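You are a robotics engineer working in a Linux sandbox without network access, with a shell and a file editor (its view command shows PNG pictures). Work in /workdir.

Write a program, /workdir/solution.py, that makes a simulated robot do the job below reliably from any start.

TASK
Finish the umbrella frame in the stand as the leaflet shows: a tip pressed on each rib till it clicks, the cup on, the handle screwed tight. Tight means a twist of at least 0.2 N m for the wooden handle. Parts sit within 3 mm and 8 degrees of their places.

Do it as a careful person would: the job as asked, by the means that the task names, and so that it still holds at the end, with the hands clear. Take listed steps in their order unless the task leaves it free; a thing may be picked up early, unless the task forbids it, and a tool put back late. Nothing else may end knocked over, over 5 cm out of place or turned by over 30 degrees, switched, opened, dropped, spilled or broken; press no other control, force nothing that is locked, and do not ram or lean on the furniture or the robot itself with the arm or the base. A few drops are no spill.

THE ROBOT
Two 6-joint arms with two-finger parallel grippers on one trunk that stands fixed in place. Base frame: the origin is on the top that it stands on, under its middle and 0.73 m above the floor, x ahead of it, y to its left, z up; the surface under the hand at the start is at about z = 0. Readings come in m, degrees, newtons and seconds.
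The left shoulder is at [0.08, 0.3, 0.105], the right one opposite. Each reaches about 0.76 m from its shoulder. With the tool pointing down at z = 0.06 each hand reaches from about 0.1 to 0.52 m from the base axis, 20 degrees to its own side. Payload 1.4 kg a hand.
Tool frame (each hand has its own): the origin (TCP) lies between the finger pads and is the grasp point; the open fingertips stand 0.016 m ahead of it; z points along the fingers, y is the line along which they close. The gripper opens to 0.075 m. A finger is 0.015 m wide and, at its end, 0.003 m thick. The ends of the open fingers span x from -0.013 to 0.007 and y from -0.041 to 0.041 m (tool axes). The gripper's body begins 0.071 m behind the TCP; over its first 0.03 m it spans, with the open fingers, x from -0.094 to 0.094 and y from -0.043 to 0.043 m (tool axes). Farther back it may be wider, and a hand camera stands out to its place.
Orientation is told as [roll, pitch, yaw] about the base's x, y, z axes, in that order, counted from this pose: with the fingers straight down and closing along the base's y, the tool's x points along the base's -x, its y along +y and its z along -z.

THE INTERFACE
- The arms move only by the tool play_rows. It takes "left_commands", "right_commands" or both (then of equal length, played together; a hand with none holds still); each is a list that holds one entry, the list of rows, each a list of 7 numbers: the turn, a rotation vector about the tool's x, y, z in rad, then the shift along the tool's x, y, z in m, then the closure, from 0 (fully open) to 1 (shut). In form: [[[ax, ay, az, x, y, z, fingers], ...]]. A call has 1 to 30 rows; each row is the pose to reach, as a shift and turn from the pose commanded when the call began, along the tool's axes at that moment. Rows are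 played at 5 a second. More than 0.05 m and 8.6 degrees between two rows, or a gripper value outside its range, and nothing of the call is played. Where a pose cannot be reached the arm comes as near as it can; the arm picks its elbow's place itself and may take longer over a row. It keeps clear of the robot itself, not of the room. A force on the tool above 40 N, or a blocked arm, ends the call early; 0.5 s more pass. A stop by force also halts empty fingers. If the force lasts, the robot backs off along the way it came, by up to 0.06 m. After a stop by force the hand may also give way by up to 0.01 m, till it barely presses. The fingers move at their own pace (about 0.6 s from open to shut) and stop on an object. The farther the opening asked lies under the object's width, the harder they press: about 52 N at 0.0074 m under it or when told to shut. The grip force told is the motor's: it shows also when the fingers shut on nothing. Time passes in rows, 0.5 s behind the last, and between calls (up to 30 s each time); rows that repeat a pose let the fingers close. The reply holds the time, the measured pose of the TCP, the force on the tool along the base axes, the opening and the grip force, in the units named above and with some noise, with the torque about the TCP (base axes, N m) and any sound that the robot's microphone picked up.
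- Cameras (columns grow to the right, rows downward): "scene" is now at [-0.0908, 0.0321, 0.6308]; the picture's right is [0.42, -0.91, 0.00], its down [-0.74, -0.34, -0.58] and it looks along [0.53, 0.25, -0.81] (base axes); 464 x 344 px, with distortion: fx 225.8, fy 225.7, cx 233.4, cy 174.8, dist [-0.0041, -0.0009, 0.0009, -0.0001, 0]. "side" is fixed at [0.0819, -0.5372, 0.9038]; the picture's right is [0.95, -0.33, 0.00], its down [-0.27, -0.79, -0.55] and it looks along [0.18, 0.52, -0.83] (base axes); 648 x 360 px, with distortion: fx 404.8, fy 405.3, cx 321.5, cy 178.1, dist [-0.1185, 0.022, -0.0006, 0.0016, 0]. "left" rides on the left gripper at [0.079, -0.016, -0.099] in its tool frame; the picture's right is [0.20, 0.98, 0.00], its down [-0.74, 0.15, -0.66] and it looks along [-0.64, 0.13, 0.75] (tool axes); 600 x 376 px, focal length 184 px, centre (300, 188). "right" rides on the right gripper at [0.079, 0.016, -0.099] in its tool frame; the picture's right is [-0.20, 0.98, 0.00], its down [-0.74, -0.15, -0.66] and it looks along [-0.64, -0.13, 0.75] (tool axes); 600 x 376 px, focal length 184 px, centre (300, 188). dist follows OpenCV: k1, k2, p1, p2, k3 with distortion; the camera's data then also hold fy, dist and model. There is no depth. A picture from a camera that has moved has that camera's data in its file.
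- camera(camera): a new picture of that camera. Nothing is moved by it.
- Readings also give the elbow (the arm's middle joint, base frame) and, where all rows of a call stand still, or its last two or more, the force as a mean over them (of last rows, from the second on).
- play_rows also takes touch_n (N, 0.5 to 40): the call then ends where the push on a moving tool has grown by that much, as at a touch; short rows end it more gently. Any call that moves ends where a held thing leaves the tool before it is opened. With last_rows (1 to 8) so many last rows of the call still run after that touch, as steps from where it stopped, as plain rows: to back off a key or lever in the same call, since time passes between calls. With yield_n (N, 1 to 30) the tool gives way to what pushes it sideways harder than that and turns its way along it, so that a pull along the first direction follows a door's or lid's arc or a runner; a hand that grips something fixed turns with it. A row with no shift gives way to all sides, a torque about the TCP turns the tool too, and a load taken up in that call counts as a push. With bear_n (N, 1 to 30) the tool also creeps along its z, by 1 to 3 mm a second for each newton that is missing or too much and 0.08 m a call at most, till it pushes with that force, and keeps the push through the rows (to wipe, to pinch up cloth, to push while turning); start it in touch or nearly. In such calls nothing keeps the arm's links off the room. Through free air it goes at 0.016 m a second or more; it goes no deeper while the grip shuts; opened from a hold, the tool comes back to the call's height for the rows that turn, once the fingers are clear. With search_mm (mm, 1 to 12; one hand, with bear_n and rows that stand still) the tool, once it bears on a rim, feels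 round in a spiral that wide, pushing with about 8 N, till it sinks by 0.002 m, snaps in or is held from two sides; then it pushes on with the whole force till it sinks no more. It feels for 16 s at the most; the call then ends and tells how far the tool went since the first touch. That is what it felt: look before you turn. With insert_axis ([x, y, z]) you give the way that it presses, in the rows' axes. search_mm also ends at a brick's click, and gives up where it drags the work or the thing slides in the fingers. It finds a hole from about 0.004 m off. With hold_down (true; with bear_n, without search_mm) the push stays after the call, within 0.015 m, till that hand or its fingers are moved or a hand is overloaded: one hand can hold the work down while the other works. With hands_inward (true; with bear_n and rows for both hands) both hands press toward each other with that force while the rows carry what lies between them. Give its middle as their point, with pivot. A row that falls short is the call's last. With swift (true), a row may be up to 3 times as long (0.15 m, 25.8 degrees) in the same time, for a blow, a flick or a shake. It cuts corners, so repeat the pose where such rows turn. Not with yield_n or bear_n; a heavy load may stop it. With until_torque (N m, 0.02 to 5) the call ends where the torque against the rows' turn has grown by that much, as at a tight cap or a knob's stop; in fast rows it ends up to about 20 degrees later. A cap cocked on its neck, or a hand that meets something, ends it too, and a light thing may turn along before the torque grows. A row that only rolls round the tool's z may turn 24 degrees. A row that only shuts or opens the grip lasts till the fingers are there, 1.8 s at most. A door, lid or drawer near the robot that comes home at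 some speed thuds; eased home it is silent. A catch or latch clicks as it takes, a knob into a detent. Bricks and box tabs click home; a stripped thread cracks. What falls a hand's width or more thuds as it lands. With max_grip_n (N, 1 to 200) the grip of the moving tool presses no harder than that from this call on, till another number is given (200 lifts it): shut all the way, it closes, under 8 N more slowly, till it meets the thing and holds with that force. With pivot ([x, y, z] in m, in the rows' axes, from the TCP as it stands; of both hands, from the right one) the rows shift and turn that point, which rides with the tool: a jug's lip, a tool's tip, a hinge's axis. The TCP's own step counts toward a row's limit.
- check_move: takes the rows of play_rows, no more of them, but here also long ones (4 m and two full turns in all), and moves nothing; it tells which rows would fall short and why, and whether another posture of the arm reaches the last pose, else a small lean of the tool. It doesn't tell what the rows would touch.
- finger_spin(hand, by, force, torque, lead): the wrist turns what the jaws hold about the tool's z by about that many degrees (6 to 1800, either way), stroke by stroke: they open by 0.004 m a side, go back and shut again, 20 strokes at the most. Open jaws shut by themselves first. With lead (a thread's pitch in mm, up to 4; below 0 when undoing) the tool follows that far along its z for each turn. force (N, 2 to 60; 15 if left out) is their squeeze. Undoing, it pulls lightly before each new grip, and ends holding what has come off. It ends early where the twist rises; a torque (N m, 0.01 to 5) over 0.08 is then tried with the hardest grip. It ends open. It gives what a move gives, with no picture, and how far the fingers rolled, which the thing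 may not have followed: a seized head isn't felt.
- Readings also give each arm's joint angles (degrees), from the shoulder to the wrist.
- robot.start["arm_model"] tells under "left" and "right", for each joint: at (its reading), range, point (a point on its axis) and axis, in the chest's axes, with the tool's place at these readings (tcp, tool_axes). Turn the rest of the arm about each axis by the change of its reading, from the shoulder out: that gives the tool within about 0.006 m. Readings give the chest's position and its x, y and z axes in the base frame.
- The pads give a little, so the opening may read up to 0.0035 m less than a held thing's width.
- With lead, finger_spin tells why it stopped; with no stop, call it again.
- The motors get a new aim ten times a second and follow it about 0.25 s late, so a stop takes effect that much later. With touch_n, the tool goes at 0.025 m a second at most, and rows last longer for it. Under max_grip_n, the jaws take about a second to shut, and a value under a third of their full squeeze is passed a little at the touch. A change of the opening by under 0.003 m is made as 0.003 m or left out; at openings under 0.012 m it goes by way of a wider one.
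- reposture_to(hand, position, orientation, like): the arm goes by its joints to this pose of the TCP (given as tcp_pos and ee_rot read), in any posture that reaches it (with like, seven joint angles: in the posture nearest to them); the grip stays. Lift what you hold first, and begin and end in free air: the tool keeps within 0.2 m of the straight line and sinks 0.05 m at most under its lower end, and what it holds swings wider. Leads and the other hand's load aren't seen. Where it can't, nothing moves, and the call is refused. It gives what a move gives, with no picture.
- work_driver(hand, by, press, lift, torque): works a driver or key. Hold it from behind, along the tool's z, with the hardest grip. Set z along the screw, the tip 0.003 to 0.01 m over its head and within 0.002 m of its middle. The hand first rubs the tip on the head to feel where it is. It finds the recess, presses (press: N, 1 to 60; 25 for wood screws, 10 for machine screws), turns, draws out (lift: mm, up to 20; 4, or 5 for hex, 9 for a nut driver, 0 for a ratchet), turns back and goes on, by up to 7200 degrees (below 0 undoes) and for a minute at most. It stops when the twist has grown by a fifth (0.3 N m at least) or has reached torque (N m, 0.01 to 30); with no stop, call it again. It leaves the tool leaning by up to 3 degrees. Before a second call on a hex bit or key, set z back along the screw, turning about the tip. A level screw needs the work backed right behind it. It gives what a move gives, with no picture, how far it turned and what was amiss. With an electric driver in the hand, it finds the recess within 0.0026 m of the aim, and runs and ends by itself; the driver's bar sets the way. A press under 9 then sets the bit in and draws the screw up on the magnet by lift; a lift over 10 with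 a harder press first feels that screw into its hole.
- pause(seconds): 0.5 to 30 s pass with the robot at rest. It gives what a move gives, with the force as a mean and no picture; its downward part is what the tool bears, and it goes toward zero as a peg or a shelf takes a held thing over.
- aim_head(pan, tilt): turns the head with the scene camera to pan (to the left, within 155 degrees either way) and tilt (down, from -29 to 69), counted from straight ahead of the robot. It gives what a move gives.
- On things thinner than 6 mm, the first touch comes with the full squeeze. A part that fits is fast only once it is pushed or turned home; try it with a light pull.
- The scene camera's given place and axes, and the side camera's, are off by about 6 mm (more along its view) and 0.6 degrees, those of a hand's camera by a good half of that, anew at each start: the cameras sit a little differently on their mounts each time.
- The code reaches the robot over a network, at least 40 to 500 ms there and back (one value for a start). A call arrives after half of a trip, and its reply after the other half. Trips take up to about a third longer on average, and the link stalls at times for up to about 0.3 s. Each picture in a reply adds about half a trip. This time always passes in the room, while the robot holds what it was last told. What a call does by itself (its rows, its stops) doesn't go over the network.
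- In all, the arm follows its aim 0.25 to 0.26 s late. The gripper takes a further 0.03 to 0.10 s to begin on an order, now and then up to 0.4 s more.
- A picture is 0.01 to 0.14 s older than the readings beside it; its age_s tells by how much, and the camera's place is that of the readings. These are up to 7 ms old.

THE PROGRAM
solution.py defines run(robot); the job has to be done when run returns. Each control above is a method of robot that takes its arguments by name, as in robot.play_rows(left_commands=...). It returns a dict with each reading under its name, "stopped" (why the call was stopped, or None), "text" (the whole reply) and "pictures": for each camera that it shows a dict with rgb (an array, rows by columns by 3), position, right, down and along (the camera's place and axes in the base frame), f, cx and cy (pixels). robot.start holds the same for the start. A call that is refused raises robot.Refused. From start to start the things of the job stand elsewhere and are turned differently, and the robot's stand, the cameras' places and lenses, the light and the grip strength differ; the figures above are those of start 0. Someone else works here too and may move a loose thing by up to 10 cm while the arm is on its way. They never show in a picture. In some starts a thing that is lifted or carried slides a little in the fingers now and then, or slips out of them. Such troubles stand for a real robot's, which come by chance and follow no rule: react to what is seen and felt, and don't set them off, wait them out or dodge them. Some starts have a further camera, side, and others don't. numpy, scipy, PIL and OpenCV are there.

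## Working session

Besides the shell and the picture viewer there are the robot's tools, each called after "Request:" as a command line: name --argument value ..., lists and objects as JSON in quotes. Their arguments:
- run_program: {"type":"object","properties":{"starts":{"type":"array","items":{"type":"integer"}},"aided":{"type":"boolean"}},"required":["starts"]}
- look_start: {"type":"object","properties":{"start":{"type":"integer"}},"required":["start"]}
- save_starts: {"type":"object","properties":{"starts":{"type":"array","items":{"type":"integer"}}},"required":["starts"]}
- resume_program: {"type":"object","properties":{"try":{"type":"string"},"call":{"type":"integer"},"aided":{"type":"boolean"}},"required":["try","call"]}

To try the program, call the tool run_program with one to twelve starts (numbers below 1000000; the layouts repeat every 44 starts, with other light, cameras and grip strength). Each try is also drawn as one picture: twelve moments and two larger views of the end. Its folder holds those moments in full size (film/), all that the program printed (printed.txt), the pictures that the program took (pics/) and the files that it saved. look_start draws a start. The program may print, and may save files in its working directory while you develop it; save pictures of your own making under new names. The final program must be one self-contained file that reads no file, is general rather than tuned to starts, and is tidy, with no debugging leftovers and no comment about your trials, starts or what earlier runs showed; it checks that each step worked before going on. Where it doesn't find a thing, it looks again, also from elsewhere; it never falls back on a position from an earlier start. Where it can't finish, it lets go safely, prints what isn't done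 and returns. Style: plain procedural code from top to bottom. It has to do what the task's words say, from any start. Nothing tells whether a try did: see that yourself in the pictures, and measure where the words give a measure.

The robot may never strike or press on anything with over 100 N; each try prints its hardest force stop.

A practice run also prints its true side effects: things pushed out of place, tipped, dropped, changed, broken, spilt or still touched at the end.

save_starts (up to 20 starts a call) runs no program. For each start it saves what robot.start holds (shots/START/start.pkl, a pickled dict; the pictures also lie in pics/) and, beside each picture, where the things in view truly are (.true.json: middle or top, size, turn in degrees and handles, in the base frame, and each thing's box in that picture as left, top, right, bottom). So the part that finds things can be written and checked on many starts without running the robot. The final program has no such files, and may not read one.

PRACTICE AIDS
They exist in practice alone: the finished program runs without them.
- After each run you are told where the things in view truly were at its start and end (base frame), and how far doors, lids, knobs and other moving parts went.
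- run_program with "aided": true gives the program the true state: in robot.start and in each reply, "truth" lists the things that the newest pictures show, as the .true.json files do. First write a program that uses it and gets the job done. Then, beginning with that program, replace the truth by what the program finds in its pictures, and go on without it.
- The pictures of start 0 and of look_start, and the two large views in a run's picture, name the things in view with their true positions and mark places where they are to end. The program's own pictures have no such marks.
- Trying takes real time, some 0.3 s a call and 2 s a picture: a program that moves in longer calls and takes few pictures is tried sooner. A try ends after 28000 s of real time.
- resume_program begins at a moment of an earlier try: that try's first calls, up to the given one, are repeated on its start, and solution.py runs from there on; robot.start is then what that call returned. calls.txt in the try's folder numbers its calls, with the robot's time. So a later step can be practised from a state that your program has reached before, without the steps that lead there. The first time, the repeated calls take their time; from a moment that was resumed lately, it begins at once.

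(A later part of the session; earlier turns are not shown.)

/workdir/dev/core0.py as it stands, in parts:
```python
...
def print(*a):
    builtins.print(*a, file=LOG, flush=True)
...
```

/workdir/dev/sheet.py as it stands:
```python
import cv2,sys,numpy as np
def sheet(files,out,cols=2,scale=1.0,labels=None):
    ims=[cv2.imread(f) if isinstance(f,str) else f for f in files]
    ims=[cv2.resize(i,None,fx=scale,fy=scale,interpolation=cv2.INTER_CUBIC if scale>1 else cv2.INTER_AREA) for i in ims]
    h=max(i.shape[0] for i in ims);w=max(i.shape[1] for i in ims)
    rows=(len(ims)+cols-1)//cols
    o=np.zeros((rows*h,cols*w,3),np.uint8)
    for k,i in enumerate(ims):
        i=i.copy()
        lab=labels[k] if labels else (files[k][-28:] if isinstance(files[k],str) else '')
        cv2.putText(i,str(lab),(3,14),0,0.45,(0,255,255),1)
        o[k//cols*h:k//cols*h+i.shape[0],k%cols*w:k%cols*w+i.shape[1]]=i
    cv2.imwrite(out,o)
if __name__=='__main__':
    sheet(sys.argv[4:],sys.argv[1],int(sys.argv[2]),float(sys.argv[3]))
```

```bash
cd /workdir; cat dev/core0.py dev/e4.py dev/common.py; cat shots/0/*.true.json shots/0/pics/*scene.true.json 2>/dev/null | head -c 3500; ls shots/0 shots/0/pics
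```

```text
import pickle, builtins
LOG = open("log.txt", "w")
def print(*a):
    builtins.print(*a, file=LOG, flush=True)
np.set_printoptions(precision=4, suppress=True, linewidth=200)
S = {"log": []}
ARM = {}
BAND = np.radians([0.35, 0.7, 1.1, 1.0, 0.8, 0.8])
LASH = np.radians([0.2, 0.06, 0.06, 0.06, 0.05, 0.05])
CAL_SIGMA = np.r_[np.radians([1, 1, 1.5, 2.5, 2.5, 3]), [0.006] * 2, 0.002, [0.0015] * 3]
def note(tag, r):
    if "left_tcp_pos" in r:
        S["r"] = r
    if "truth" in r:
        S["truth"] = r["truth"]
    d = {k: v for k, v in r.items() if k != "pictures"}
    d["tag"] = tag
    d["cmd"] = {s: ARM[s]["cmd"] for s in ARM}
    d["pictures"] = {c: dict(p) for c, p in r.get("pictures", {}).items()}
    S["log"].append(d)
    S["n"] = len(S["log"]) - 1
    return r
def dump():
    pickle.dump(S["log"], open("log.pkl", "wb"))
    pickle.dump({"ARM": ARM, "stand": S.get("stand")}, open("state.pkl", "wb"))
def begin(robot):
    S["robot"] = robot
    for side in SIGN:
        ARM[side] = dict(cmd=read_pose(robot.start, side), grip=0.0, cal=np.zeros(12), seen=[], mount=None)
    note("start", robot.start)
def model(side, q, cal):
    p, R = fk(side, q + cal[:6])
    return p + cal[6:9] + R @ cal[9:12], R
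def q_now(side):
    q = ik(side, *read_pose(S["r"], side))
    return q - LASH * np.tanh((ik(side, *ARM[side]["cmd"]) - q) / 0.004)
def tool(side):
    return model(side, q_now(side), ARM[side]["cal"])
def q_for(side, p, R):
    cal = ARM[side]["cal"]
    q = ik(side, p - cal[6:9] - R @ cal[9:12], R)
    return None if q is None else q - cal[:6]
def calibrate(side):
    A = ARM[side]
    def res(cal):
        out = []
        for q, p, R in A["seen"]:
            pm, Rm = model(side, q, cal)
            out.append(np.r_[(pm - p) / 0.001, rotvec(Rm @ R.T) / 0.006])
        return np.r_[np.ravel(out), cal / CAL_SIGMA]
    A["cal"] = least_squares(res, A["cal"], loss="soft_l1", f_scale=1.5, x_scale=CAL_SIGMA).x
def play(side, poses, grip=None, **kw):
    A = ARM[side]
    if grip is not None:
        A["grip"] = grip
    r = None
    for i in range(0, len(poses), 30):
        p0, R0 = A["cmd"]
        rows = [[*map(float, rotvec(R0.T @ R)), *map(float, R0.T @ (p - p0)), A["grip"]] for p, R in poses[i:i + 30]]
        r = S["robot"].play_rows(**{side + "_commands": [rows]}, **kw)
        A["cmd"] = poses[i:i + 30][-1]
        if "out of reach" in r["text"]:
            r["stopped"] = r["stopped"] or "short"
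        if r["stopped"]:
            print("STOP", r["stopped"])
            A["cmd"] = read_pose(r, side)
        note("play", r)
        for l in r["text"].split("\n"):
            if "reach" in l or "sound" in l or "click" in l or "heard" in l:
                print("   !!", l)
        extra = [k for k in r if not k.startswith(("left", "right", "chest", "head")) and k not in ("t", "text", "stopped", "truth", "pictures")]
        extra = [k for k in extra if k != "stops so far"]
        if extra:
            print("   extra", {k: r[k] for k in extra})
        if r["stopped"]:
            break
    return r
def line(a, b, step=0.03, turn=7):
    v = rotvec(a[1].T @ b[1])
    n = max(1, math.ceil(np.linalg.norm(b[0] - a[0]) / step), math.ceil(math.degrees(np.linalg.norm(v)) / turn))
    return [(a[0] + (b[0] - a[0]) * k / n, a[1] @ rot(v * k / n)) for k in range(1, n + 1)]
def jline(side, qa, qb, step=0.04, turn=8):
    n = 1
    while True:
        P = [fk(side, qa + (qb - qa) * k / n) for k in range(n + 1)]
        if all(np.linalg.norm(u[0] - v[0]) < step and np.degrees(np.linalg.norm(rotvec(u[1].T @ v[1]))) < turn for u, v in zip(P, P[1:])):
            return P[1:]
        n += 1
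def go(side, p, R, hold=1, step=0.04, **kw):
    qd = q_for(side, np.array(p, float), R)
    assert slack(qd) > 0, (p, None if qd is None else np.degrees(qd))
    e = qd - q_now(side)
    P = jline(side, ik(side, *ARM[side]["cmd"]), qd + np.tanh(e / 0.002) * (BAND + LASH), step)
    return play(side, P + P[-1:] * hold, **kw)
def settle(side, p, R, n=5, tol=0.0005, verbose=False):
    qd = q_for(side, p, R)
    for i in range(n):
        q, qc = q_now(side), ik(side, *ARM[side]["cmd"])
        e, lead = qd - q, qc - q
        err = tool(side)[0] - p
        if verbose:
            print("   settle", i, "mm", np.round(err * 1000, 1), "e", np.round(np.degrees(e), 2), "lead", np.round(np.degrees(lead), 2))
        if np.linalg.norm(err) < tol and np.abs(e).max() < 0.02 or i == n - 1:
            break
        # least turn of the joints that mends the position, preferring those that need not turn back
        J = np.array([(fk(side, q + d)[0] - fk(side, q)[0]) / 1e-5 for d in np.eye(6) * 1e-5]).T
        sg = np.where(lead >= 0, 1.0, -1.0)
        A = np.vstack([J / 0.0002, np.eye(6) / 0.01]) * sg
        x, _ = nnls(A, np.r_[-err / 0.0002, e / 0.01])
        if np.linalg.norm(J @ (x * sg) + err) < max(0.0003, 0.3 * np.linalg.norm(err)):
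            qn = qc + x * sg
        else:
            qn = np.where(e * lead > 0, qc + e, qd + np.sign(e) * BAND * 0.6)
        play(side, line(ARM[side]["cmd"], fk(side, qn)) + [fk(side, qn)])
    return err
def snap(cam, tag=""):
    return note("snap " + tag, S["robot"].camera(camera=cam))["pictures"][cam]
def mount(side):
    v = make_view(snap(side))
    p, R = read_pose(S["r"], side)
    v, s = fit_mount(dict(v, p=R.T @ (v["p"] - p), R=R.T @ v["R"]), side)
    ARM[side]["mount"] = (v["p"], v["R"])
    print("mount", side, v["p"], round(s, 2))
def look(side, tag=""):
    v = make_view(snap(side, tag))
    p, R = tool(side)
    mp, mR = ARM[side]["mount"]
    v = dict(v, p=p + R @ mp, R=R @ mR)
    S["log"][-1]["view"] = (v["p"], v["R"])
    S["log"][-1]["tool"] = (p, R)
    return v
def locate(side, tag="", learn=True):
    A = ARM[side]
    v = look(side, tag)
    n = len(A["seen"])
    w, s = locate_view(dict(v, p=v["p"] - S["stand"]), *((0.008, 0.06) if n == 0 else (0.005, 0.025) if n < 4 else (0.003, 0.012)))
    w["p"] = w["p"] + S["stand"]
    mp, mR = A["mount"]
    R = w["R"] @ mR.T
    p = w["p"] - R @ mp
    print(S["n"], "locate", side, tag, round(s, 2), np.round((p - tool(side)[0]) * 1000, 1), np.round(np.degrees(rotvec(w["R"] @ v["R"].T)), 1))
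    S["log"][-1]["view"] = (w["p"], w["R"])
    S["log"][-1]["tool"] = (p, R)
    if s > 0.25 and learn:
        A["seen"].append((q_now(side), p, R))
        calibrate(side)
    return w, (p, R)
def T(yaw, lean):
    return tool_axes(math.radians(yaw), math.radians(lean))
def head(yaw):
    return rz(math.radians(yaw))[:, 0]
def park(side):
    go(side, [0.15, SIGN[side] * 0.45, 0.28], T(SIGN[side] * 40, 35))
def prepare(robot):
    begin(robot)
    c = S["stand"] = np.array([t["centre"] for t in robot.start["truth"] if t["name"] == "frame stand"][0]) * [1, 1, 0]
    for side in SIGN:
        go(side, [0.28, SIGN[side] * 0.3, 0.2], T(0, 30))
        go(side, [0.28, SIGN[side] * 0.3, 0.33], T(0, 50))
        mount(side)
    S["az"] = {}
    for side in SIGN:
        az = S["az"][side] = math.degrees(math.atan2(c[1] - SIGN[side] * 0.3, c[0] - 0.06))
        for dy, lean, back, z in ((0, 35, 0.08, 0.26), (35, 35, 0.07, 0.25), (-35, 35, 0.07, 0.25), (0, 25, 0.03, 0.24), (0, 50, 0.12, 0.22)):
            go(side, c - back * head(az + dy) + UP * z, T(az + dy, lean))
            locate(side)
        print("cal", np.degrees(ARM[side]["cal"][:6]), ARM[side]["cal"][6:] * 1000)
        go(side, [0.25, SIGN[side] * 0.3, 0.28], T(0, 35))
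def truth(name, near):
    ts = [t for t in S["truth"] if name in t["name"]]
    if not ts:
        return None
    t = min(ts, key=lambda t: np.linalg.norm(np.array(t["centre"]) - near))
    return t["centre"], t["yaw"], t["tilt"]
def closure(w):
    return 1 - w / 0.075
def grip(side, w, **kw):
    r = play(side, [ARM[side]["cmd"]] * 3, grip=closure(w), **kw)
    print("grip", r[side + "_grip_width"], r[side + "_grasp_force"])
    return r
def status(side, tag=""):
    r = S["r"]
    print("  ", tag, "tool", np.round(tool(side)[0] * 1000, 1), "F", r.get(side + "_mean force", r[side + "_wrist_force"]), "M", r[side + "_moment"], "w", r[side + "_grip_width"])
def resume(robot, run):
    S["robot"] = robot
    st = pickle.load(open("/workdir/runs/%s/state.pkl" % run, "rb"))
    ARM.update(st["ARM"]); S["stand"] = st["stand"]
    S["az"] = {side: math.degrees(math.atan2(S["stand"][1] - SIGN[side] * 0.3, S["stand"][0] - 0.06)) for side in SIGN}
    note("start", robot.start)
    if "r" not in S:
        note("pause", robot.pause(seconds=0.5))
    return st
WIGGLE = np.radians([1.6, 2.4, 2.8, 2.8, 2.4, 2.4])
def place(side, p, R, way=-UP, n=4, tol=0.0003, verbose=False):
    qd = q_for(side, p, R)
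    dq = q_for(side, p + way * 0.005, R) - qd
    s = np.where(np.abs(dq) > 1e-4, np.sign(dq), 1.0)
    qc = qd + s * (BAND * 0.8 + LASH)
    for i in range(n):
        back = qc - s * WIGGLE
        play(side, line(ARM[side]["cmd"], fk(side, back)) + [fk(side, back), fk(side, qc - s * WIGGLE * 0.3), fk(side, qc), fk(side, qc)])
        e = qd - q_now(side)
        err = tool(side)[0] - p
        if verbose:
            print("   place", i, "mm", np.round(err * 1000, 2), "e", np.round(np.degrees(e), 2), "lead", np.round(np.degrees(qc - q_now(side)), 2), "dq", np.round(np.degrees(dq), 2))
        if np.linalg.norm(err) < tol:
            break
        qc = qc + e
    return err
def creep(side, shift, rows=3, **kw):
    """the same change of the joints' command as the true tool needs for this shift"""
    p, R = tool(side)
    qc = ik(side, *ARM[side]["cmd"])
    P = [fk(side, qc + q_for(side, p + shift * k / rows, R) - q_for(side, p, R)) for k in range(1, rows + 1)]
    return play(side, P + P[-1:], **kw)
OTHER = {"left": "right", "right": "left"}
def see_tip(side, held):
    v, (p, R) = locate(side, "held", learn=False)
    w, _ = locate(OTHER[side], "observe", learn=False)
    B, A, s = fit_body([v, w], p + R @ held[0], R @ held[1], TIP, np.eye(3) / 0.003 ** 2, 0.1, (3, 2, 1.5, 1, 1), hidden=finger_hides(p, R, S["r"][side + "_grip_width"]))
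    pm, Rm = tool(side)
    held = Rm.T @ (B - pm), Rm.T @ A
    print("   tip base", np.round(B * 1000, 2), "axis", np.round(A, 3), np.round(s, 2), "in tool", np.round(held[0] * 1000, 2), np.round(held[1], 3))
    return held
def upright(R, axis):
    a = R @ axis
    v = np.cross(a, UP)
    return rot(unit(v) * math.atan2(np.linalg.norm(v), a @ UP)) @ R
def report(side, held, rib, tag=""):
    p, R = tool(side); r = S["r"]
    print("  ", tag, "base-rib", np.round((p + R @ held[0] - rib) * 1000, 2), "F", r.get(side + "_mean force", r[side + "_wrist_force"]), "w", r[side + "_grip_width"], "lead", np.round((ARM[side]["cmd"][0] - read_pose(r, side)[0]) * 1000, 1), [l for l in r["text"].split("\n") if not l.startswith(("left", "right", "chest", "head", "t:"))])

def sync(side, p, R):
    q = np.degrees(ik(side, p, R))
    r = S["robot"].reposture_to(hand=side, position=[*map(float, p)], orientation=[*map(float, Rotation.from_matrix(R @ DOWN_POSE.T).as_euler("xyz", degrees=True))], like=[*map(float, np.insert(q, 2, 0))])
    ARM[side]["cmd"] = (p, R)
    return note("play", r)

STIFF = np.array([80.0, 80, 80, 10, 10, 10])
def jac(side, q, point=np.zeros(3)):
    p, R = fk(side, q)
    J = np.zeros((6, 6))
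    for i, d in enumerate(np.eye(6) * 1e-6):
        p2, R2 = fk(side, q + d)
        J[:, i] = np.r_[p2 + R2 @ point - p - R @ point, rotvec(R2 @ R.T)] / 1e-6
    return J
def lead_for(side, q, force, point):
    return jac(side, q + ARM[side]["cal"][:6], point)[:3].T @ force / STIFF
def qplay(side, q, hold=1, turn=4, step=0.015, **kw):
    P = jline(side, ik(side, *ARM[side]["cmd"]), q, step, turn)
    return play(side, P + P[-1:] * hold, **kw)
def run(robot):
  try:
    resume(robot, "006_start0")
    L = pickle.load(open("/workdir/runs/006_start0/log.pkl", "rb"))
    for side in SIGN: ARM[side]["cmd"] = L[28]["cmd"][side]; ARM[side]["grip"] = 0.0
    go("right", [0.27, -0.22, 0.38], T(30, 60))
    R0 = T(-40, 90); W = np.array([0.32, 0.04, 0.42])
    look("right", "empty")
    for g in (0.0, closure(0.01)):
      for roll in (-105, -90, -60, -30, 0, 30, 60, 90, 105)[::1 if g == 0 else -2]:
        R = R0 @ rz(math.radians(roll))
        go("left", W + R @ TCP_FROM_WRIST, R, grip=g)
        look("right", "hand"); S["log"][-1]["other"] = (q_now("left"), S["r"]["left_grip_width"])
  finally:
    dump()
import sys,pickle,json,glob,os
sys.path.insert(0,'/workdir/dev')
from sheet import sheet
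exec(open('/workdir/dev/kin.py').read()+open('/workdir/dev/vis.py').read())
from scipy.optimize import least_squares
np.set_printoptions(precision=3,suppress=True,linewidth=200)
def tool_view(pic,read):
    v=make_view(pic);p,R=read
    v['p']=R.T@(v['p']-p);v['R']=R.T@v['R'];return v
def zoom(v,k,pts=(),box=None,flip=True,col=(0,255,255)):
    im=cv2.resize(v['rgb'][...,::-1].astype(np.uint8),None,fx=k,fy=k,interpolation=cv2.INTER_CUBIC)
    if len(pts):
        for u in project(v,np.array(pts)): cv2.circle(im,tuple(((u+0.5)*k-0.5).round().astype(int)),1,col,-1)
    if box is not None:
        x0,y0,x1,y1=[int(b*k) for b in box];im=im[max(y0,0):y1,max(x0,0):x1]
    return cv2.rotate(im,cv2.ROTATE_180) if flip else im
def pics(run):
    L=pickle.load(open(f'/workdir/runs/{run}/log.pkl','rb'));last=None;out=[]
    for e in L:
        if 'left_tcp_pos' in e: last=e
        for c,p in e['pictures'].items(): out.append((c,p,last,e))
    return out
def views(run):
    L=pickle.load(open(f'/workdir/runs/{run}/log.pkl','rb'));out={}
    for i,e in enumerate(L):
        for c,p in e['pictures'].items():
            v=make_view(p);v['cam']=c;v['tag']=e['tag'];v['truth']=e.get('truth');v['n']=i
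            if 'view' in e: v['p'],v['R']=e['view'];v['tool']=e.get('tool')
            out[i if i else c]=v
    return out
def crop(v,c,half,k,pts=(),gamma=1.0):
    u=project(v,np.array(c)) if len(c)==3 else np.array(c,float)
    M=np.array([[k,0,-k*(u[0]-half)],[0,k,-k*(u[1]-half)]],float)
    im=cv2.warpAffine((255*(v['rgb'][...,::-1]/255)**gamma).astype(np.uint8),M,(int(2*half*k),)*2,flags=cv2.INTER_CUBIC)
    if len(pts):
        for q in project(v,np.array(pts)): cv2.circle(im,tuple(((q-u+half)*k).round().astype(int)),1,(0,255,255),-1)
    return cv2.rotate(im,cv2.ROTATE_180) if v.get('cam') in SIGN else im
{"time_s": 0.0, "things": [{"name": "silver tip cup", "centre": [0.191, -0.096, 0.008], "size": [0.038, 0.038, 0.016], "yaw": 77.0, "tilt": 0, "foot_top_z": [0.0, 0.016], "box": [310, 237, 326, 253]}, {"name": "red rib tip", "centre": [0.421, 0.145, 0.005], "size": [0.012, 0.012, 0.027], "yaw": -114.0, "tilt": 85, "foot_top_z": [-0.002, 0.012]}, {"name": "red rib tip", "centre": [0.174, 0.17, 0.005], "size": [0.012, 0.012, 0.027], "yaw": -145.0, "tilt": 85, "foot_top_z": [-0.004, 0.014], "box": [224, 212, 233, 216]}, {"name": "red rib tip", "centre": [0.262, 0.25, 0.026], "size": [0.012, 0.012, 0.027], "yaw": -90.0, "tilt": 0, "foot_top_z": [0.012, 0.039]}, {"name": "red rib tip", "centre": [0.312, 0.25, 0.026], "size": [0.012, 0.012, 0.027], "yaw": -90.0, "tilt": 0, "foot_top_z": [0.012, 0.039]}, {"name": "red rib tip", "centre": [0.312, 0.19, 0.026], "size": [0.012, 0.012, 0.027], "yaw": -90.0, "tilt": 0, "foot_top_z": [0.012, 0.039]}, {"name": "red rib tip", "centre": [0.538, 0.03, 0.005], "size": [0.012, 0.012, 0.027], "yaw": -8.0, "tilt": 85, "foot_top_z": [-0.002, 0.012]}, {"name": "red rib tip", "centre": [0.443, 0.071, 0.005], "size": [0.012, 0.012, 0.027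], "yaw": -36.0, "tilt": 85, "foot_top_z": [-0.002, 0.012]}, {"name": "wooden handle", "centre": [0.405, 0.025, 0.015], "size": [0.032, 0.032, 0.062], "yaw": 144.0, "tilt": 87, "foot_top_z": [-0.003, 0.033], "box": [288, 166, 307, 180]}, {"name": "tipping leaflet", "centre": [0.517, -0.251, 0.133], "size": [0.42, 0.193, 0.265], "yaw": -85.0, "tilt": 0, "foot_top_z": [0.0, 0.265], "box": [318, 88, 469, 223]}, {"name": "tip board", "centre": [0.287, 0.22, 0.01], "size": [0.12, 0.2, 0.02], "yaw": -90.0, "tilt": 0, "foot_top_z": [0.0, 0.02], "box": [200, 153, 257, 211]}, {"name": "handle board", "centre": [0.279, -0.149, 0.012], "size": [0.08, 0.15, 0.024], "yaw": -94.0, "tilt": 0, "foot_top_z": [0.0, 0.024], "box": [322, 200, 362, 255]}, {"name": "frame stand", "centre": [0.287, 0.02, 0.105], "size": [0.144, 0.144, 0.21], "yaw": -90.0, "tilt": 0, "foot_top_z": [0.0, 0.21], "box": [265, 151, 326, 224]}]}shots/0:
pics
start.pkl

shots/0/pics:
000_left.json
000_left.png
000_left.true.json
000_right.json
000_right.png
000_right.true.json
000_scene.json
000_scene.png
000_scene.true.json
000_side.json
000_side.png
000_side.true.json
```

View /workdir/start0/pics/000_scene.png

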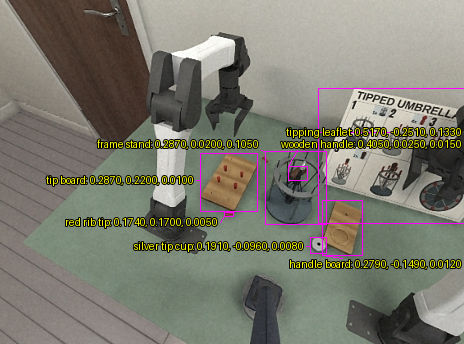

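```bash
cd /workdir; cat dev/sheet.py; python3 -c "
import pickle
for k in range(34):
    s=pickle.load(open(f'shots/{k}/start.pkl','rb'))
    print(k, list(s['pictures']), s['head pan, tilt'], [round(s['pictures']['scene'][x],1) for x in ('f','cx','cy')], s['pictures']['scene']['rgb'].shape, s['left_tcp_pos'], s['right_tcp_pos'])
"
```

```text
import cv2,sys,numpy as np
def sheet(files,out,cols=2,scale=1.0,labels=None):
    ims=[cv2.imread(f) if isinstance(f,str) else f for f in files]
    ims=[cv2.resize(i,None,fx=scale,fy=scale,interpolation=cv2.INTER_CUBIC if scale>1 else cv2.INTER_AREA) for i in ims]
    h=max(i.shape[0] for i in ims);w=max(i.shape[1] for i in ims)
    rows=(len(ims)+cols-1)//cols
    o=np.zeros((rows*h,cols*w,3),np.uint8)
    for k,i in enumerate(ims):
        i=i.copy()
        lab=labels[k] if labels else (files[k][-28:] if isinstance(files[k],str) else '')
        cv2.putText(i,str(lab),(3,14),0,0.45,(0,255,255),1)
        o[k//cols*h:k//cols*h+i.shape[0],k%cols*w:k%cols*w+i.shape[1]]=i
    cv2.imwrite(out,o)
if __name__=='__main__':
    sheet(sys.argv[4:],sys.argv[1],int(sys.argv[2]),float(sys.argv[3]))
0 ['scene', 'right', 'left', 'side'] [24.9, 54.3] [225.8, 233.4, 174.8] (344, 464, 3) [0.397, 0.2938, 0.1126] [0.3986, -0.2943, 0.1214]
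1 ['scene', 'right', 'left', 'side'] [24.2, 58.9] [182.0, 233.4, 174.8] (344, 464, 3) [0.398, 0.2927, 0.1177] [0.397, -0.2946, 0.1245]
2 ['scene', 'right', 'left', 'side'] [-14.8, 47.3] [191.2, 233.4, 174.8] (344, 464, 3) [0.3984, 0.2925, 0.1131] [0.3986, -0.2945, 0.1214]
3 ['scene', 'right', 'left', 'side'] [-4.9, 52.7] [242.3, 233.4, 174.8] (344, 464, 3) [0.3982, 0.2935, 0.1146] [0.3982, -0.2941, 0.1224]
4 ['scene', 'right', 'left', 'side'] [-2.4, 60.3] [227.0, 233.4, 174.8] (344, 464, 3) [0.398, 0.2926, 0.1132] [0.3986, -0.2939, 0.1222]
5 ['scene', 'right', 'left', 'side'] [11.9, 53.4] [209.2, 233.4, 174.8] (344, 464, 3) [0.3974, 0.2931, 0.1124] [0.3985, -0.2943, 0.121]
6 ['scene', 'right', 'left', 'side'] [-7.7, 66.3] [213.7, 233.4, 174.8] (344, 464, 3) [0.398, 0.2932, 0.1123] [0.3989, -0.2945, 0.1215]
7 ['scene', 'right', 'left', 'side'] [6.5, 56.6] [240.7, 233.4, 174.8] (344, 464, 3) [0.3975, 0.2941, 0.1128] [0.3985, -0.2942, 0.1212]
8 ['scene', 'right', 'left', 'side'] [2.9, 47.4] [192.6, 233.4, 174.8] (344, 464, 3) [0.3977, 0.2924, 0.1132] [0.3989, -0.2931, 0.1212]
9 ['scene', 'right', 'left', 'side'] [2.4, 58.4] [226.6, 233.4, 174.8] (344, 464, 3) [0.3983, 0.2937, 0.1135] [0.3981, -0.2939, 0.1223]
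10 ['scene', 'right', 'left', 'side'] [16.4, 46.3] [209.7, 233.4, 174.8] (344, 464, 3) [0.3982, 0.2933, 0.1133] [0.3987, -0.2942, 0.1217]
11 ['scene', 'right', 'left', 'side'] [7.8, 58.3] [201.8, 233.4, 174.8] (344, 464, 3) [0.3985, 0.293, 0.1131] [0.3975, -0.2941, 0.121]
12 ['scene', 'right', 'left', 'side'] [14.9, 61.6] [179.0, 233.4, 174.8] (344, 464, 3) [0.3978, 0.2932, 0.1025] [0.3984, -0.2937, 0.1223]
13 ['scene', 'right', 'left', 'side'] [-11.1, 59.8] [192.2, 233.4, 174.8] (344, 464, 3) [0.3984, 0.2926, 0.1121] [0.3975, -0.2942, 0.1216]
14 ['scene', 'right', 'left', 'side'] [13.2, 54.6] [194.7, 233.4, 174.8] (344, 464, 3) [0.3974, 0.2934, 0.1088] [0.3993, -0.2936, 0.1213]
15 ['scene', 'right', 'left', 'side'] [-9.5, 46.9] [187.4, 233.4, 174.8] (344, 464, 3) [0.3975, 0.2923, 0.1144] [0.3979, -0.2946, 0.1227]
16 ['scene', 'right', 'left', 'side'] [6.1, 59.7] [220.3, 233.4, 174.8] (344, 464, 3) [0.3971, 0.293, 0.1127] [0.398, -0.2943, 0.1213]
17 ['scene', 'right', 'left', 'side'] [15.4, 53.6] [227.7, 233.4, 174.8] (344, 464, 3) [0.397, 0.2937, 0.1138] [0.3981, -0.2939, 0.1216]
18 ['scene', 'right', 'left', 'side'] [7.6, 64.7] [183.1, 233.4, 174.8] (344, 464, 3) [0.3977, 0.2932, 0.116] [0.3063, -0.2945, 0.124]
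19 ['scene', 'right', 'left', 'side'] [5.1, 55.6] [239.0, 233.4, 174.8] (344, 464, 3) [0.397, 0.2932, 0.1128] [0.3984, -0.2933, 0.1213]
20 ['scene', 'right', 'left', 'side'] [19.2, 54.2] [196.9, 233.4, 174.8] (344, 464, 3) [0.3986, 0.293, 0.1124] [0.3981, -0.2944, 0.1213]
21 ['scene', 'right', 'left', 'side'] [5.8, 51.8] [188.7, 233.4, 174.8] (344, 464, 3) [0.3968, 0.2937, 0.1067] [0.3995, -0.2937, 0.1203]
22 ['scene', 'right', 'left', 'side'] [23.4, 57.0] [190.1, 233.4, 174.8] (344, 464, 3) [0.3984, 0.2933, 0.1157] [0.3969, -0.2933, 0.123]
23 ['scene', 'right', 'left', 'side'] [-0.5, 45.7] [237.1, 233.4, 174.8] (344, 464, 3) [0.3988, 0.293, 0.1128] [0.3983, -0.2923, 0.1213]
24 ['scene', 'right', 'left', 'side'] [17.8, 52.2] [226.7, 233.4, 174.8] (344, 464, 3) [0.3981, 0.2928, 0.1142] [0.3974, -0.2944, 0.1223]
25 ['scene', 'right', 'left', 'side'] [14.0, 65.1] [183.3, 233.4, 174.8] (344, 464, 3) [0.3984, 0.2938, 0.1156] [0.3058, -0.2946, 0.124]
26 ['scene', 'right', 'left', 'side'] [-8.9, 58.7] [181.9, 233.4, 174.8] (344, 464, 3) [0.3973, 0.2939, 0.113] [0.3971, -0.2935, 0.1215]
27 ['scene', 'right', 'left', 'side'] [20.9, 44.9] [179.6, 233.4, 174.8] (344, 464, 3) [0.3975, 0.2933, 0.1134] [0.3993, -0.2935, 0.1211]
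28 ['scene', 'right', 'left', 'side'] [8.4, 58.2] [194.6, 233.4, 174.8] (344, 464, 3) [0.3982, 0.2939, 0.1131] [0.3983, -0.2938, 0.1214]
29 ['scene', 'right', 'left', 'side'] [8.5, 58.0] [243.4, 233.4, 174.8] (344, 464, 3) [0.398, 0.2939, 0.1128] [0.3986, -0.2939, 0.1213]
30 ['scene', 'right', 'left', 'side'] [-1.4, 48.5] [191.8, 233.4, 174.8] (344, 464, 3) [0.3975, 0.2933, 0.1128] [0.3977, -0.2935, 0.1209]
31 ['scene', 'right', 'left', 'side'] [-3.8, 54.7] [193.6, 233.4, 174.8] (344, 464, 3) [0.3974, 0.2923, 0.105] [0.3978, -0.2939, 0.13]
32 ['scene', 'right', 'left', 'side'] [1.8, 64.0] [184.2, 233.4, 174.8] (344, 464, 3) [0.3977, 0.2924, 0.1134] [0.3983, -0.2937, 0.1213]
33 ['scene', 'right', 'left', 'side'] [18.6, 59.3] [212.8, 233.4, 174.8] (344, 464, 3) [0.3979, 0.293, 0.1135] [0.3976, -0.2934, 0.1218]
```

```bash
cd /workdir; cat > dev/truths.py <<'E'
import json,glob,numpy as np
def things(k):
    out=[]
    for f in sorted(glob.glob(f'/workdir/shots/{k}/pics/*.true.json')):
        for t in json.load(open(f))['things']:
            if not any(u['name']==t['name'] and u['centre']==t['centre'] for u in out): out.append(t)
    return out
if __name__=='__main__':
  for k in range(34):
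    T=things(k); g=lambda n:[t for t in T if t['name']==n]
    s=g('frame stand')[0]['centre']
    f=lambda t:'(%d,%d,%d|%d,%d)'%(*[round(1000*v) for v in t['centre']],t['yaw'],t['tilt'])
    print(k,'S',s[:2],'cup',*map(f,g('silver tip cup')),'H',*map(f,g('wooden handle')),'tips',len(g('red rib tip')),*[f(t) for t in g('red rib tip') if t['tilt']>5])
E
python3 dev/truths.py
```

```text
0 S [0.287, 0.02] cup (191,-96,8|77,0) H (405,25,15|144,87) tips 7 (421,145,5|-114,85) (174,170,5|-145,85) (538,30,5|-8,85) (443,71,5|-36,85)
1 S [0.287, -0.03] cup (114,-53,8|147,0) H (180,-128,15|14,87) tips 8 (343,183,17|-106,85) (111,75,5|59,85) (108,273,5|89,85) (177,148,5|-20,85)
2 S [0.387, -0.03] cup (250,73,8|-88,0) H (466,-227,24|-49,111) tips 8 (473,235,12|90,146) (522,4,5|172,85) (411,114,17|150,85) (214,128,5|175,85)
3 S [0.387, -0.13] cup (272,-120,8|-99,0) H (456,-288,15|-50,87) tips 8 (433,142,5|-36,86) (233,80,5|-54,85) (376,-211,5|130,85) (556,-96,5|157,85)
4 S [0.337, -0.03] cup (248,-193,8|-122,0) H (361,-188,27|164,87) tips 8 (471,76,5|14,85) (342,255,5|-138,85) (305,172,17|33,85) (136,139,5|175,85)
5 S [0.337, 0.07] cup (191,-79,8|-13,0) H (281,-31,15|153,87) tips 7 (370,351,5|-122,85) (246,66,5|-2,85) (499,213,5|129,85)
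6 S [0.387, -0.03] cup (423,-174,8|56,0) H (281,-244,15|98,87) tips 8 (538,293,5|-47,85) (149,181,5|99,85) (306,319,5|175,85) (295,30,5|-55,85)
7 S [0.387, 0.12] cup (279,-84,8|161,0) H (245,203,15|98,87) tips 8 (272,169,5|-19,85) (539,111,5|-11,85) (427,220,5|-165,85) (219,112,5|155,85)
8 S [0.387, 0.12] cup (512,139,8|-177,0) H (237,-88,15|-123,87) tips 8 (594,127,5|-124,85) (231,58,5|-113,85) (471,171,5|-149,85) (544,149,5|-113,85)
9 S [0.337, -0.03] cup (290,-254,16|-101,29) H (202,-196,15|139,87) tips 6 (220,107,5|172,85) (439,77,5|104,85) (397,151,17|93,85) (399,244,5|3,85)
10 S [0.387, 0.07] cup (310,-203,8|-36,0) H (258,184,15|83,87) tips 8 (561,223,5|-83,85) (353,193,5|150,85) (175,215,5|-8,85) (555,38,5|-18,85)
11 S [0.387, -0.03] cup (253,-214,8|-49,0) H (279,-41,15|98,87) tips 8 (359,263,5|-149,85) (246,-110,5|162,85) (529,-8,5|172,85) (517,45,5|50,85)
12 S [0.337, 0.02] cup (189,87,8|60,0) H (440,-59,15|-99,87) tips 8 (229,-24,5|103,85) (326,-69,5|17,85) (418,112,5|-26,85) (434,217,17|0,82)
13 S [0.387, -0.13] cup (227,-35,8|73,0) H (278,-133,15|117,87) tips 8 (260,-257,5|-46,85) (245,50,5|-80,85) (515,-63,5|-101,85) (148,105,5|164,85)
14 S [0.387, -0.03] cup (382,-175,14|129,20) H (514,13,15|-68,87) tips 7 (168,31,5|138,85) (308,285,5|6,85) (557,164,5|27,85)
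15 S [0.387, -0.08] cup (237,-95,8|2,0) H (427,-350,15|-67,87) tips 8 (508,-28,5|136,85) (236,157,5|32,85) (626,-1,5|59,85) (279,-176,5|-92,85)
16 S [0.287, -0.03] cup (326,-286,8|76,0) H (441,55,15|-26,87) tips 5 (100,151,5|-131,85) (179,94,5|23,85) (447,17,5|70,85) (144,-37,5|-54,85)
17 S [0.287, 0.12] cup (131,107,8|29,0) H (158,-42,15|111,87) tips 8 (460,467,5|119,85) (473,218,5|83,85) (389,214,5|125,85) (519,277,5|74,85)
18 S [0.237, 0.02] cup (173,-96,8|-23,0) H (120,-183,15|-29,87) tips 2 (375,107,5|-85,85) (446,52,5|-45,85)
19 S [0.337, -0.03] cup (478,30,8|-21,0) H (156,-20,15|154,87) tips 7 (208,274,5|-161,85) (525,266,5|153,85) (206,162,5|62,85) (169,196,5|149,85)
20 S [0.287, -0.03] cup (145,-101,8|9,0) H (204,-153,15|-78,87) tips 8 (125,223,5|126,85) (133,56,5|-128,85) (225,188,17|110,85) (184,101,5|-119,85)
21 S [0.337, 0.02] cup (246,-154,15|-28,26) H (359,-70,15|115,87) tips 8 (389,220,17|-147,85) (463,51,5|-129,85) (134,303,5|111,85) (364,107,5|-137,85)
22 S [0.287, 0.07] cup (150,139,8|129,0) H (285,-154,27|-3,87) tips 8 (289,385,5|-149,85) (468,345,5|19,85) (388,400,5|50,85) (213,422,5|-166,85)
23 S [0.387, -0.03] cup (256,-196,8|-126,0) H (337,-286,15|2,87) tips 8 (484,53,5|163,85) (247,296,5|88,85) (327,153,17|-99,85) (252,94,5|-23,85)
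24 S [0.387, 0.07] cup (266,-56,8|2,0) H (455,-55,15|-156,87) tips 8 (387,411,5|-89,85) (503,140,5|-116,85) (195,209,5|141,85) (463,390,5|-166,85)
25 S [0.237, 0.02] cup (84,-40,8|78,0) H (100,66,15|-26,87) tips 8 (356,353,5|119,85) (106,154,5|-33,85) (288,321,5|-71,85) (37,92,5|25,85)
26 S [0.387, 0.02] cup (356,-239,8|60,0) H (508,-4,15|-99,87) tips 6 (580,144,5|-40,85) (249,36,5|-178,85)
27 S [0.337, 0.07] cup (409,-34,8|90,0) H (240,-57,15|-20,87) tips 7 (155,284,5|-79,85) (215,128,5|11,85) (479,114,5|117,85)
28 S [0.337, 0.07] cup (256,-100,15|-21,24) H (408,-57,26|131,82) tips 6 (187,131,5|-112,85) (443,118,5|-136,85) (299,403,5|-15,85)
29 S [0.287, -0.03] cup (157,8,8|-140,0) H (335,-155,24|42,68) tips 8 (306,247,5|80,85) (376,34,5|134,85) (280,96,5|-176,86) (433,192,5|164,85)
30 S [0.337, 0.07] cup (211,147,8|17,0) H (417,-91,15|31,87) tips 8 (176,120,5|-25,85) (570,185,5|-56,85) (231,269,5|169,85) (433,132,5|-104,85)
31 S [0.337, 0.02] cup (171,28,8|37,0) H (417,-162,15|-41,87) tips 5 (393,183,17|36,85) (364,99,5|-64,85)
32 S [0.387, -0.03] cup (317,-243,15|-12,24) H (265,8,15|-10,87) tips 8 (178,-66,5|115,85) (224,-73,5|130,85) (241,-18,5|103,85) (63,43,5|159,85)
33 S [0.387, 0.02] cup (258,-26,8|-137,0) H (264,-61,15|-51,87) tips 7 (651,249,5|40,85) (472,185,17|-177,85) (362,164,17|-90,82)
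```

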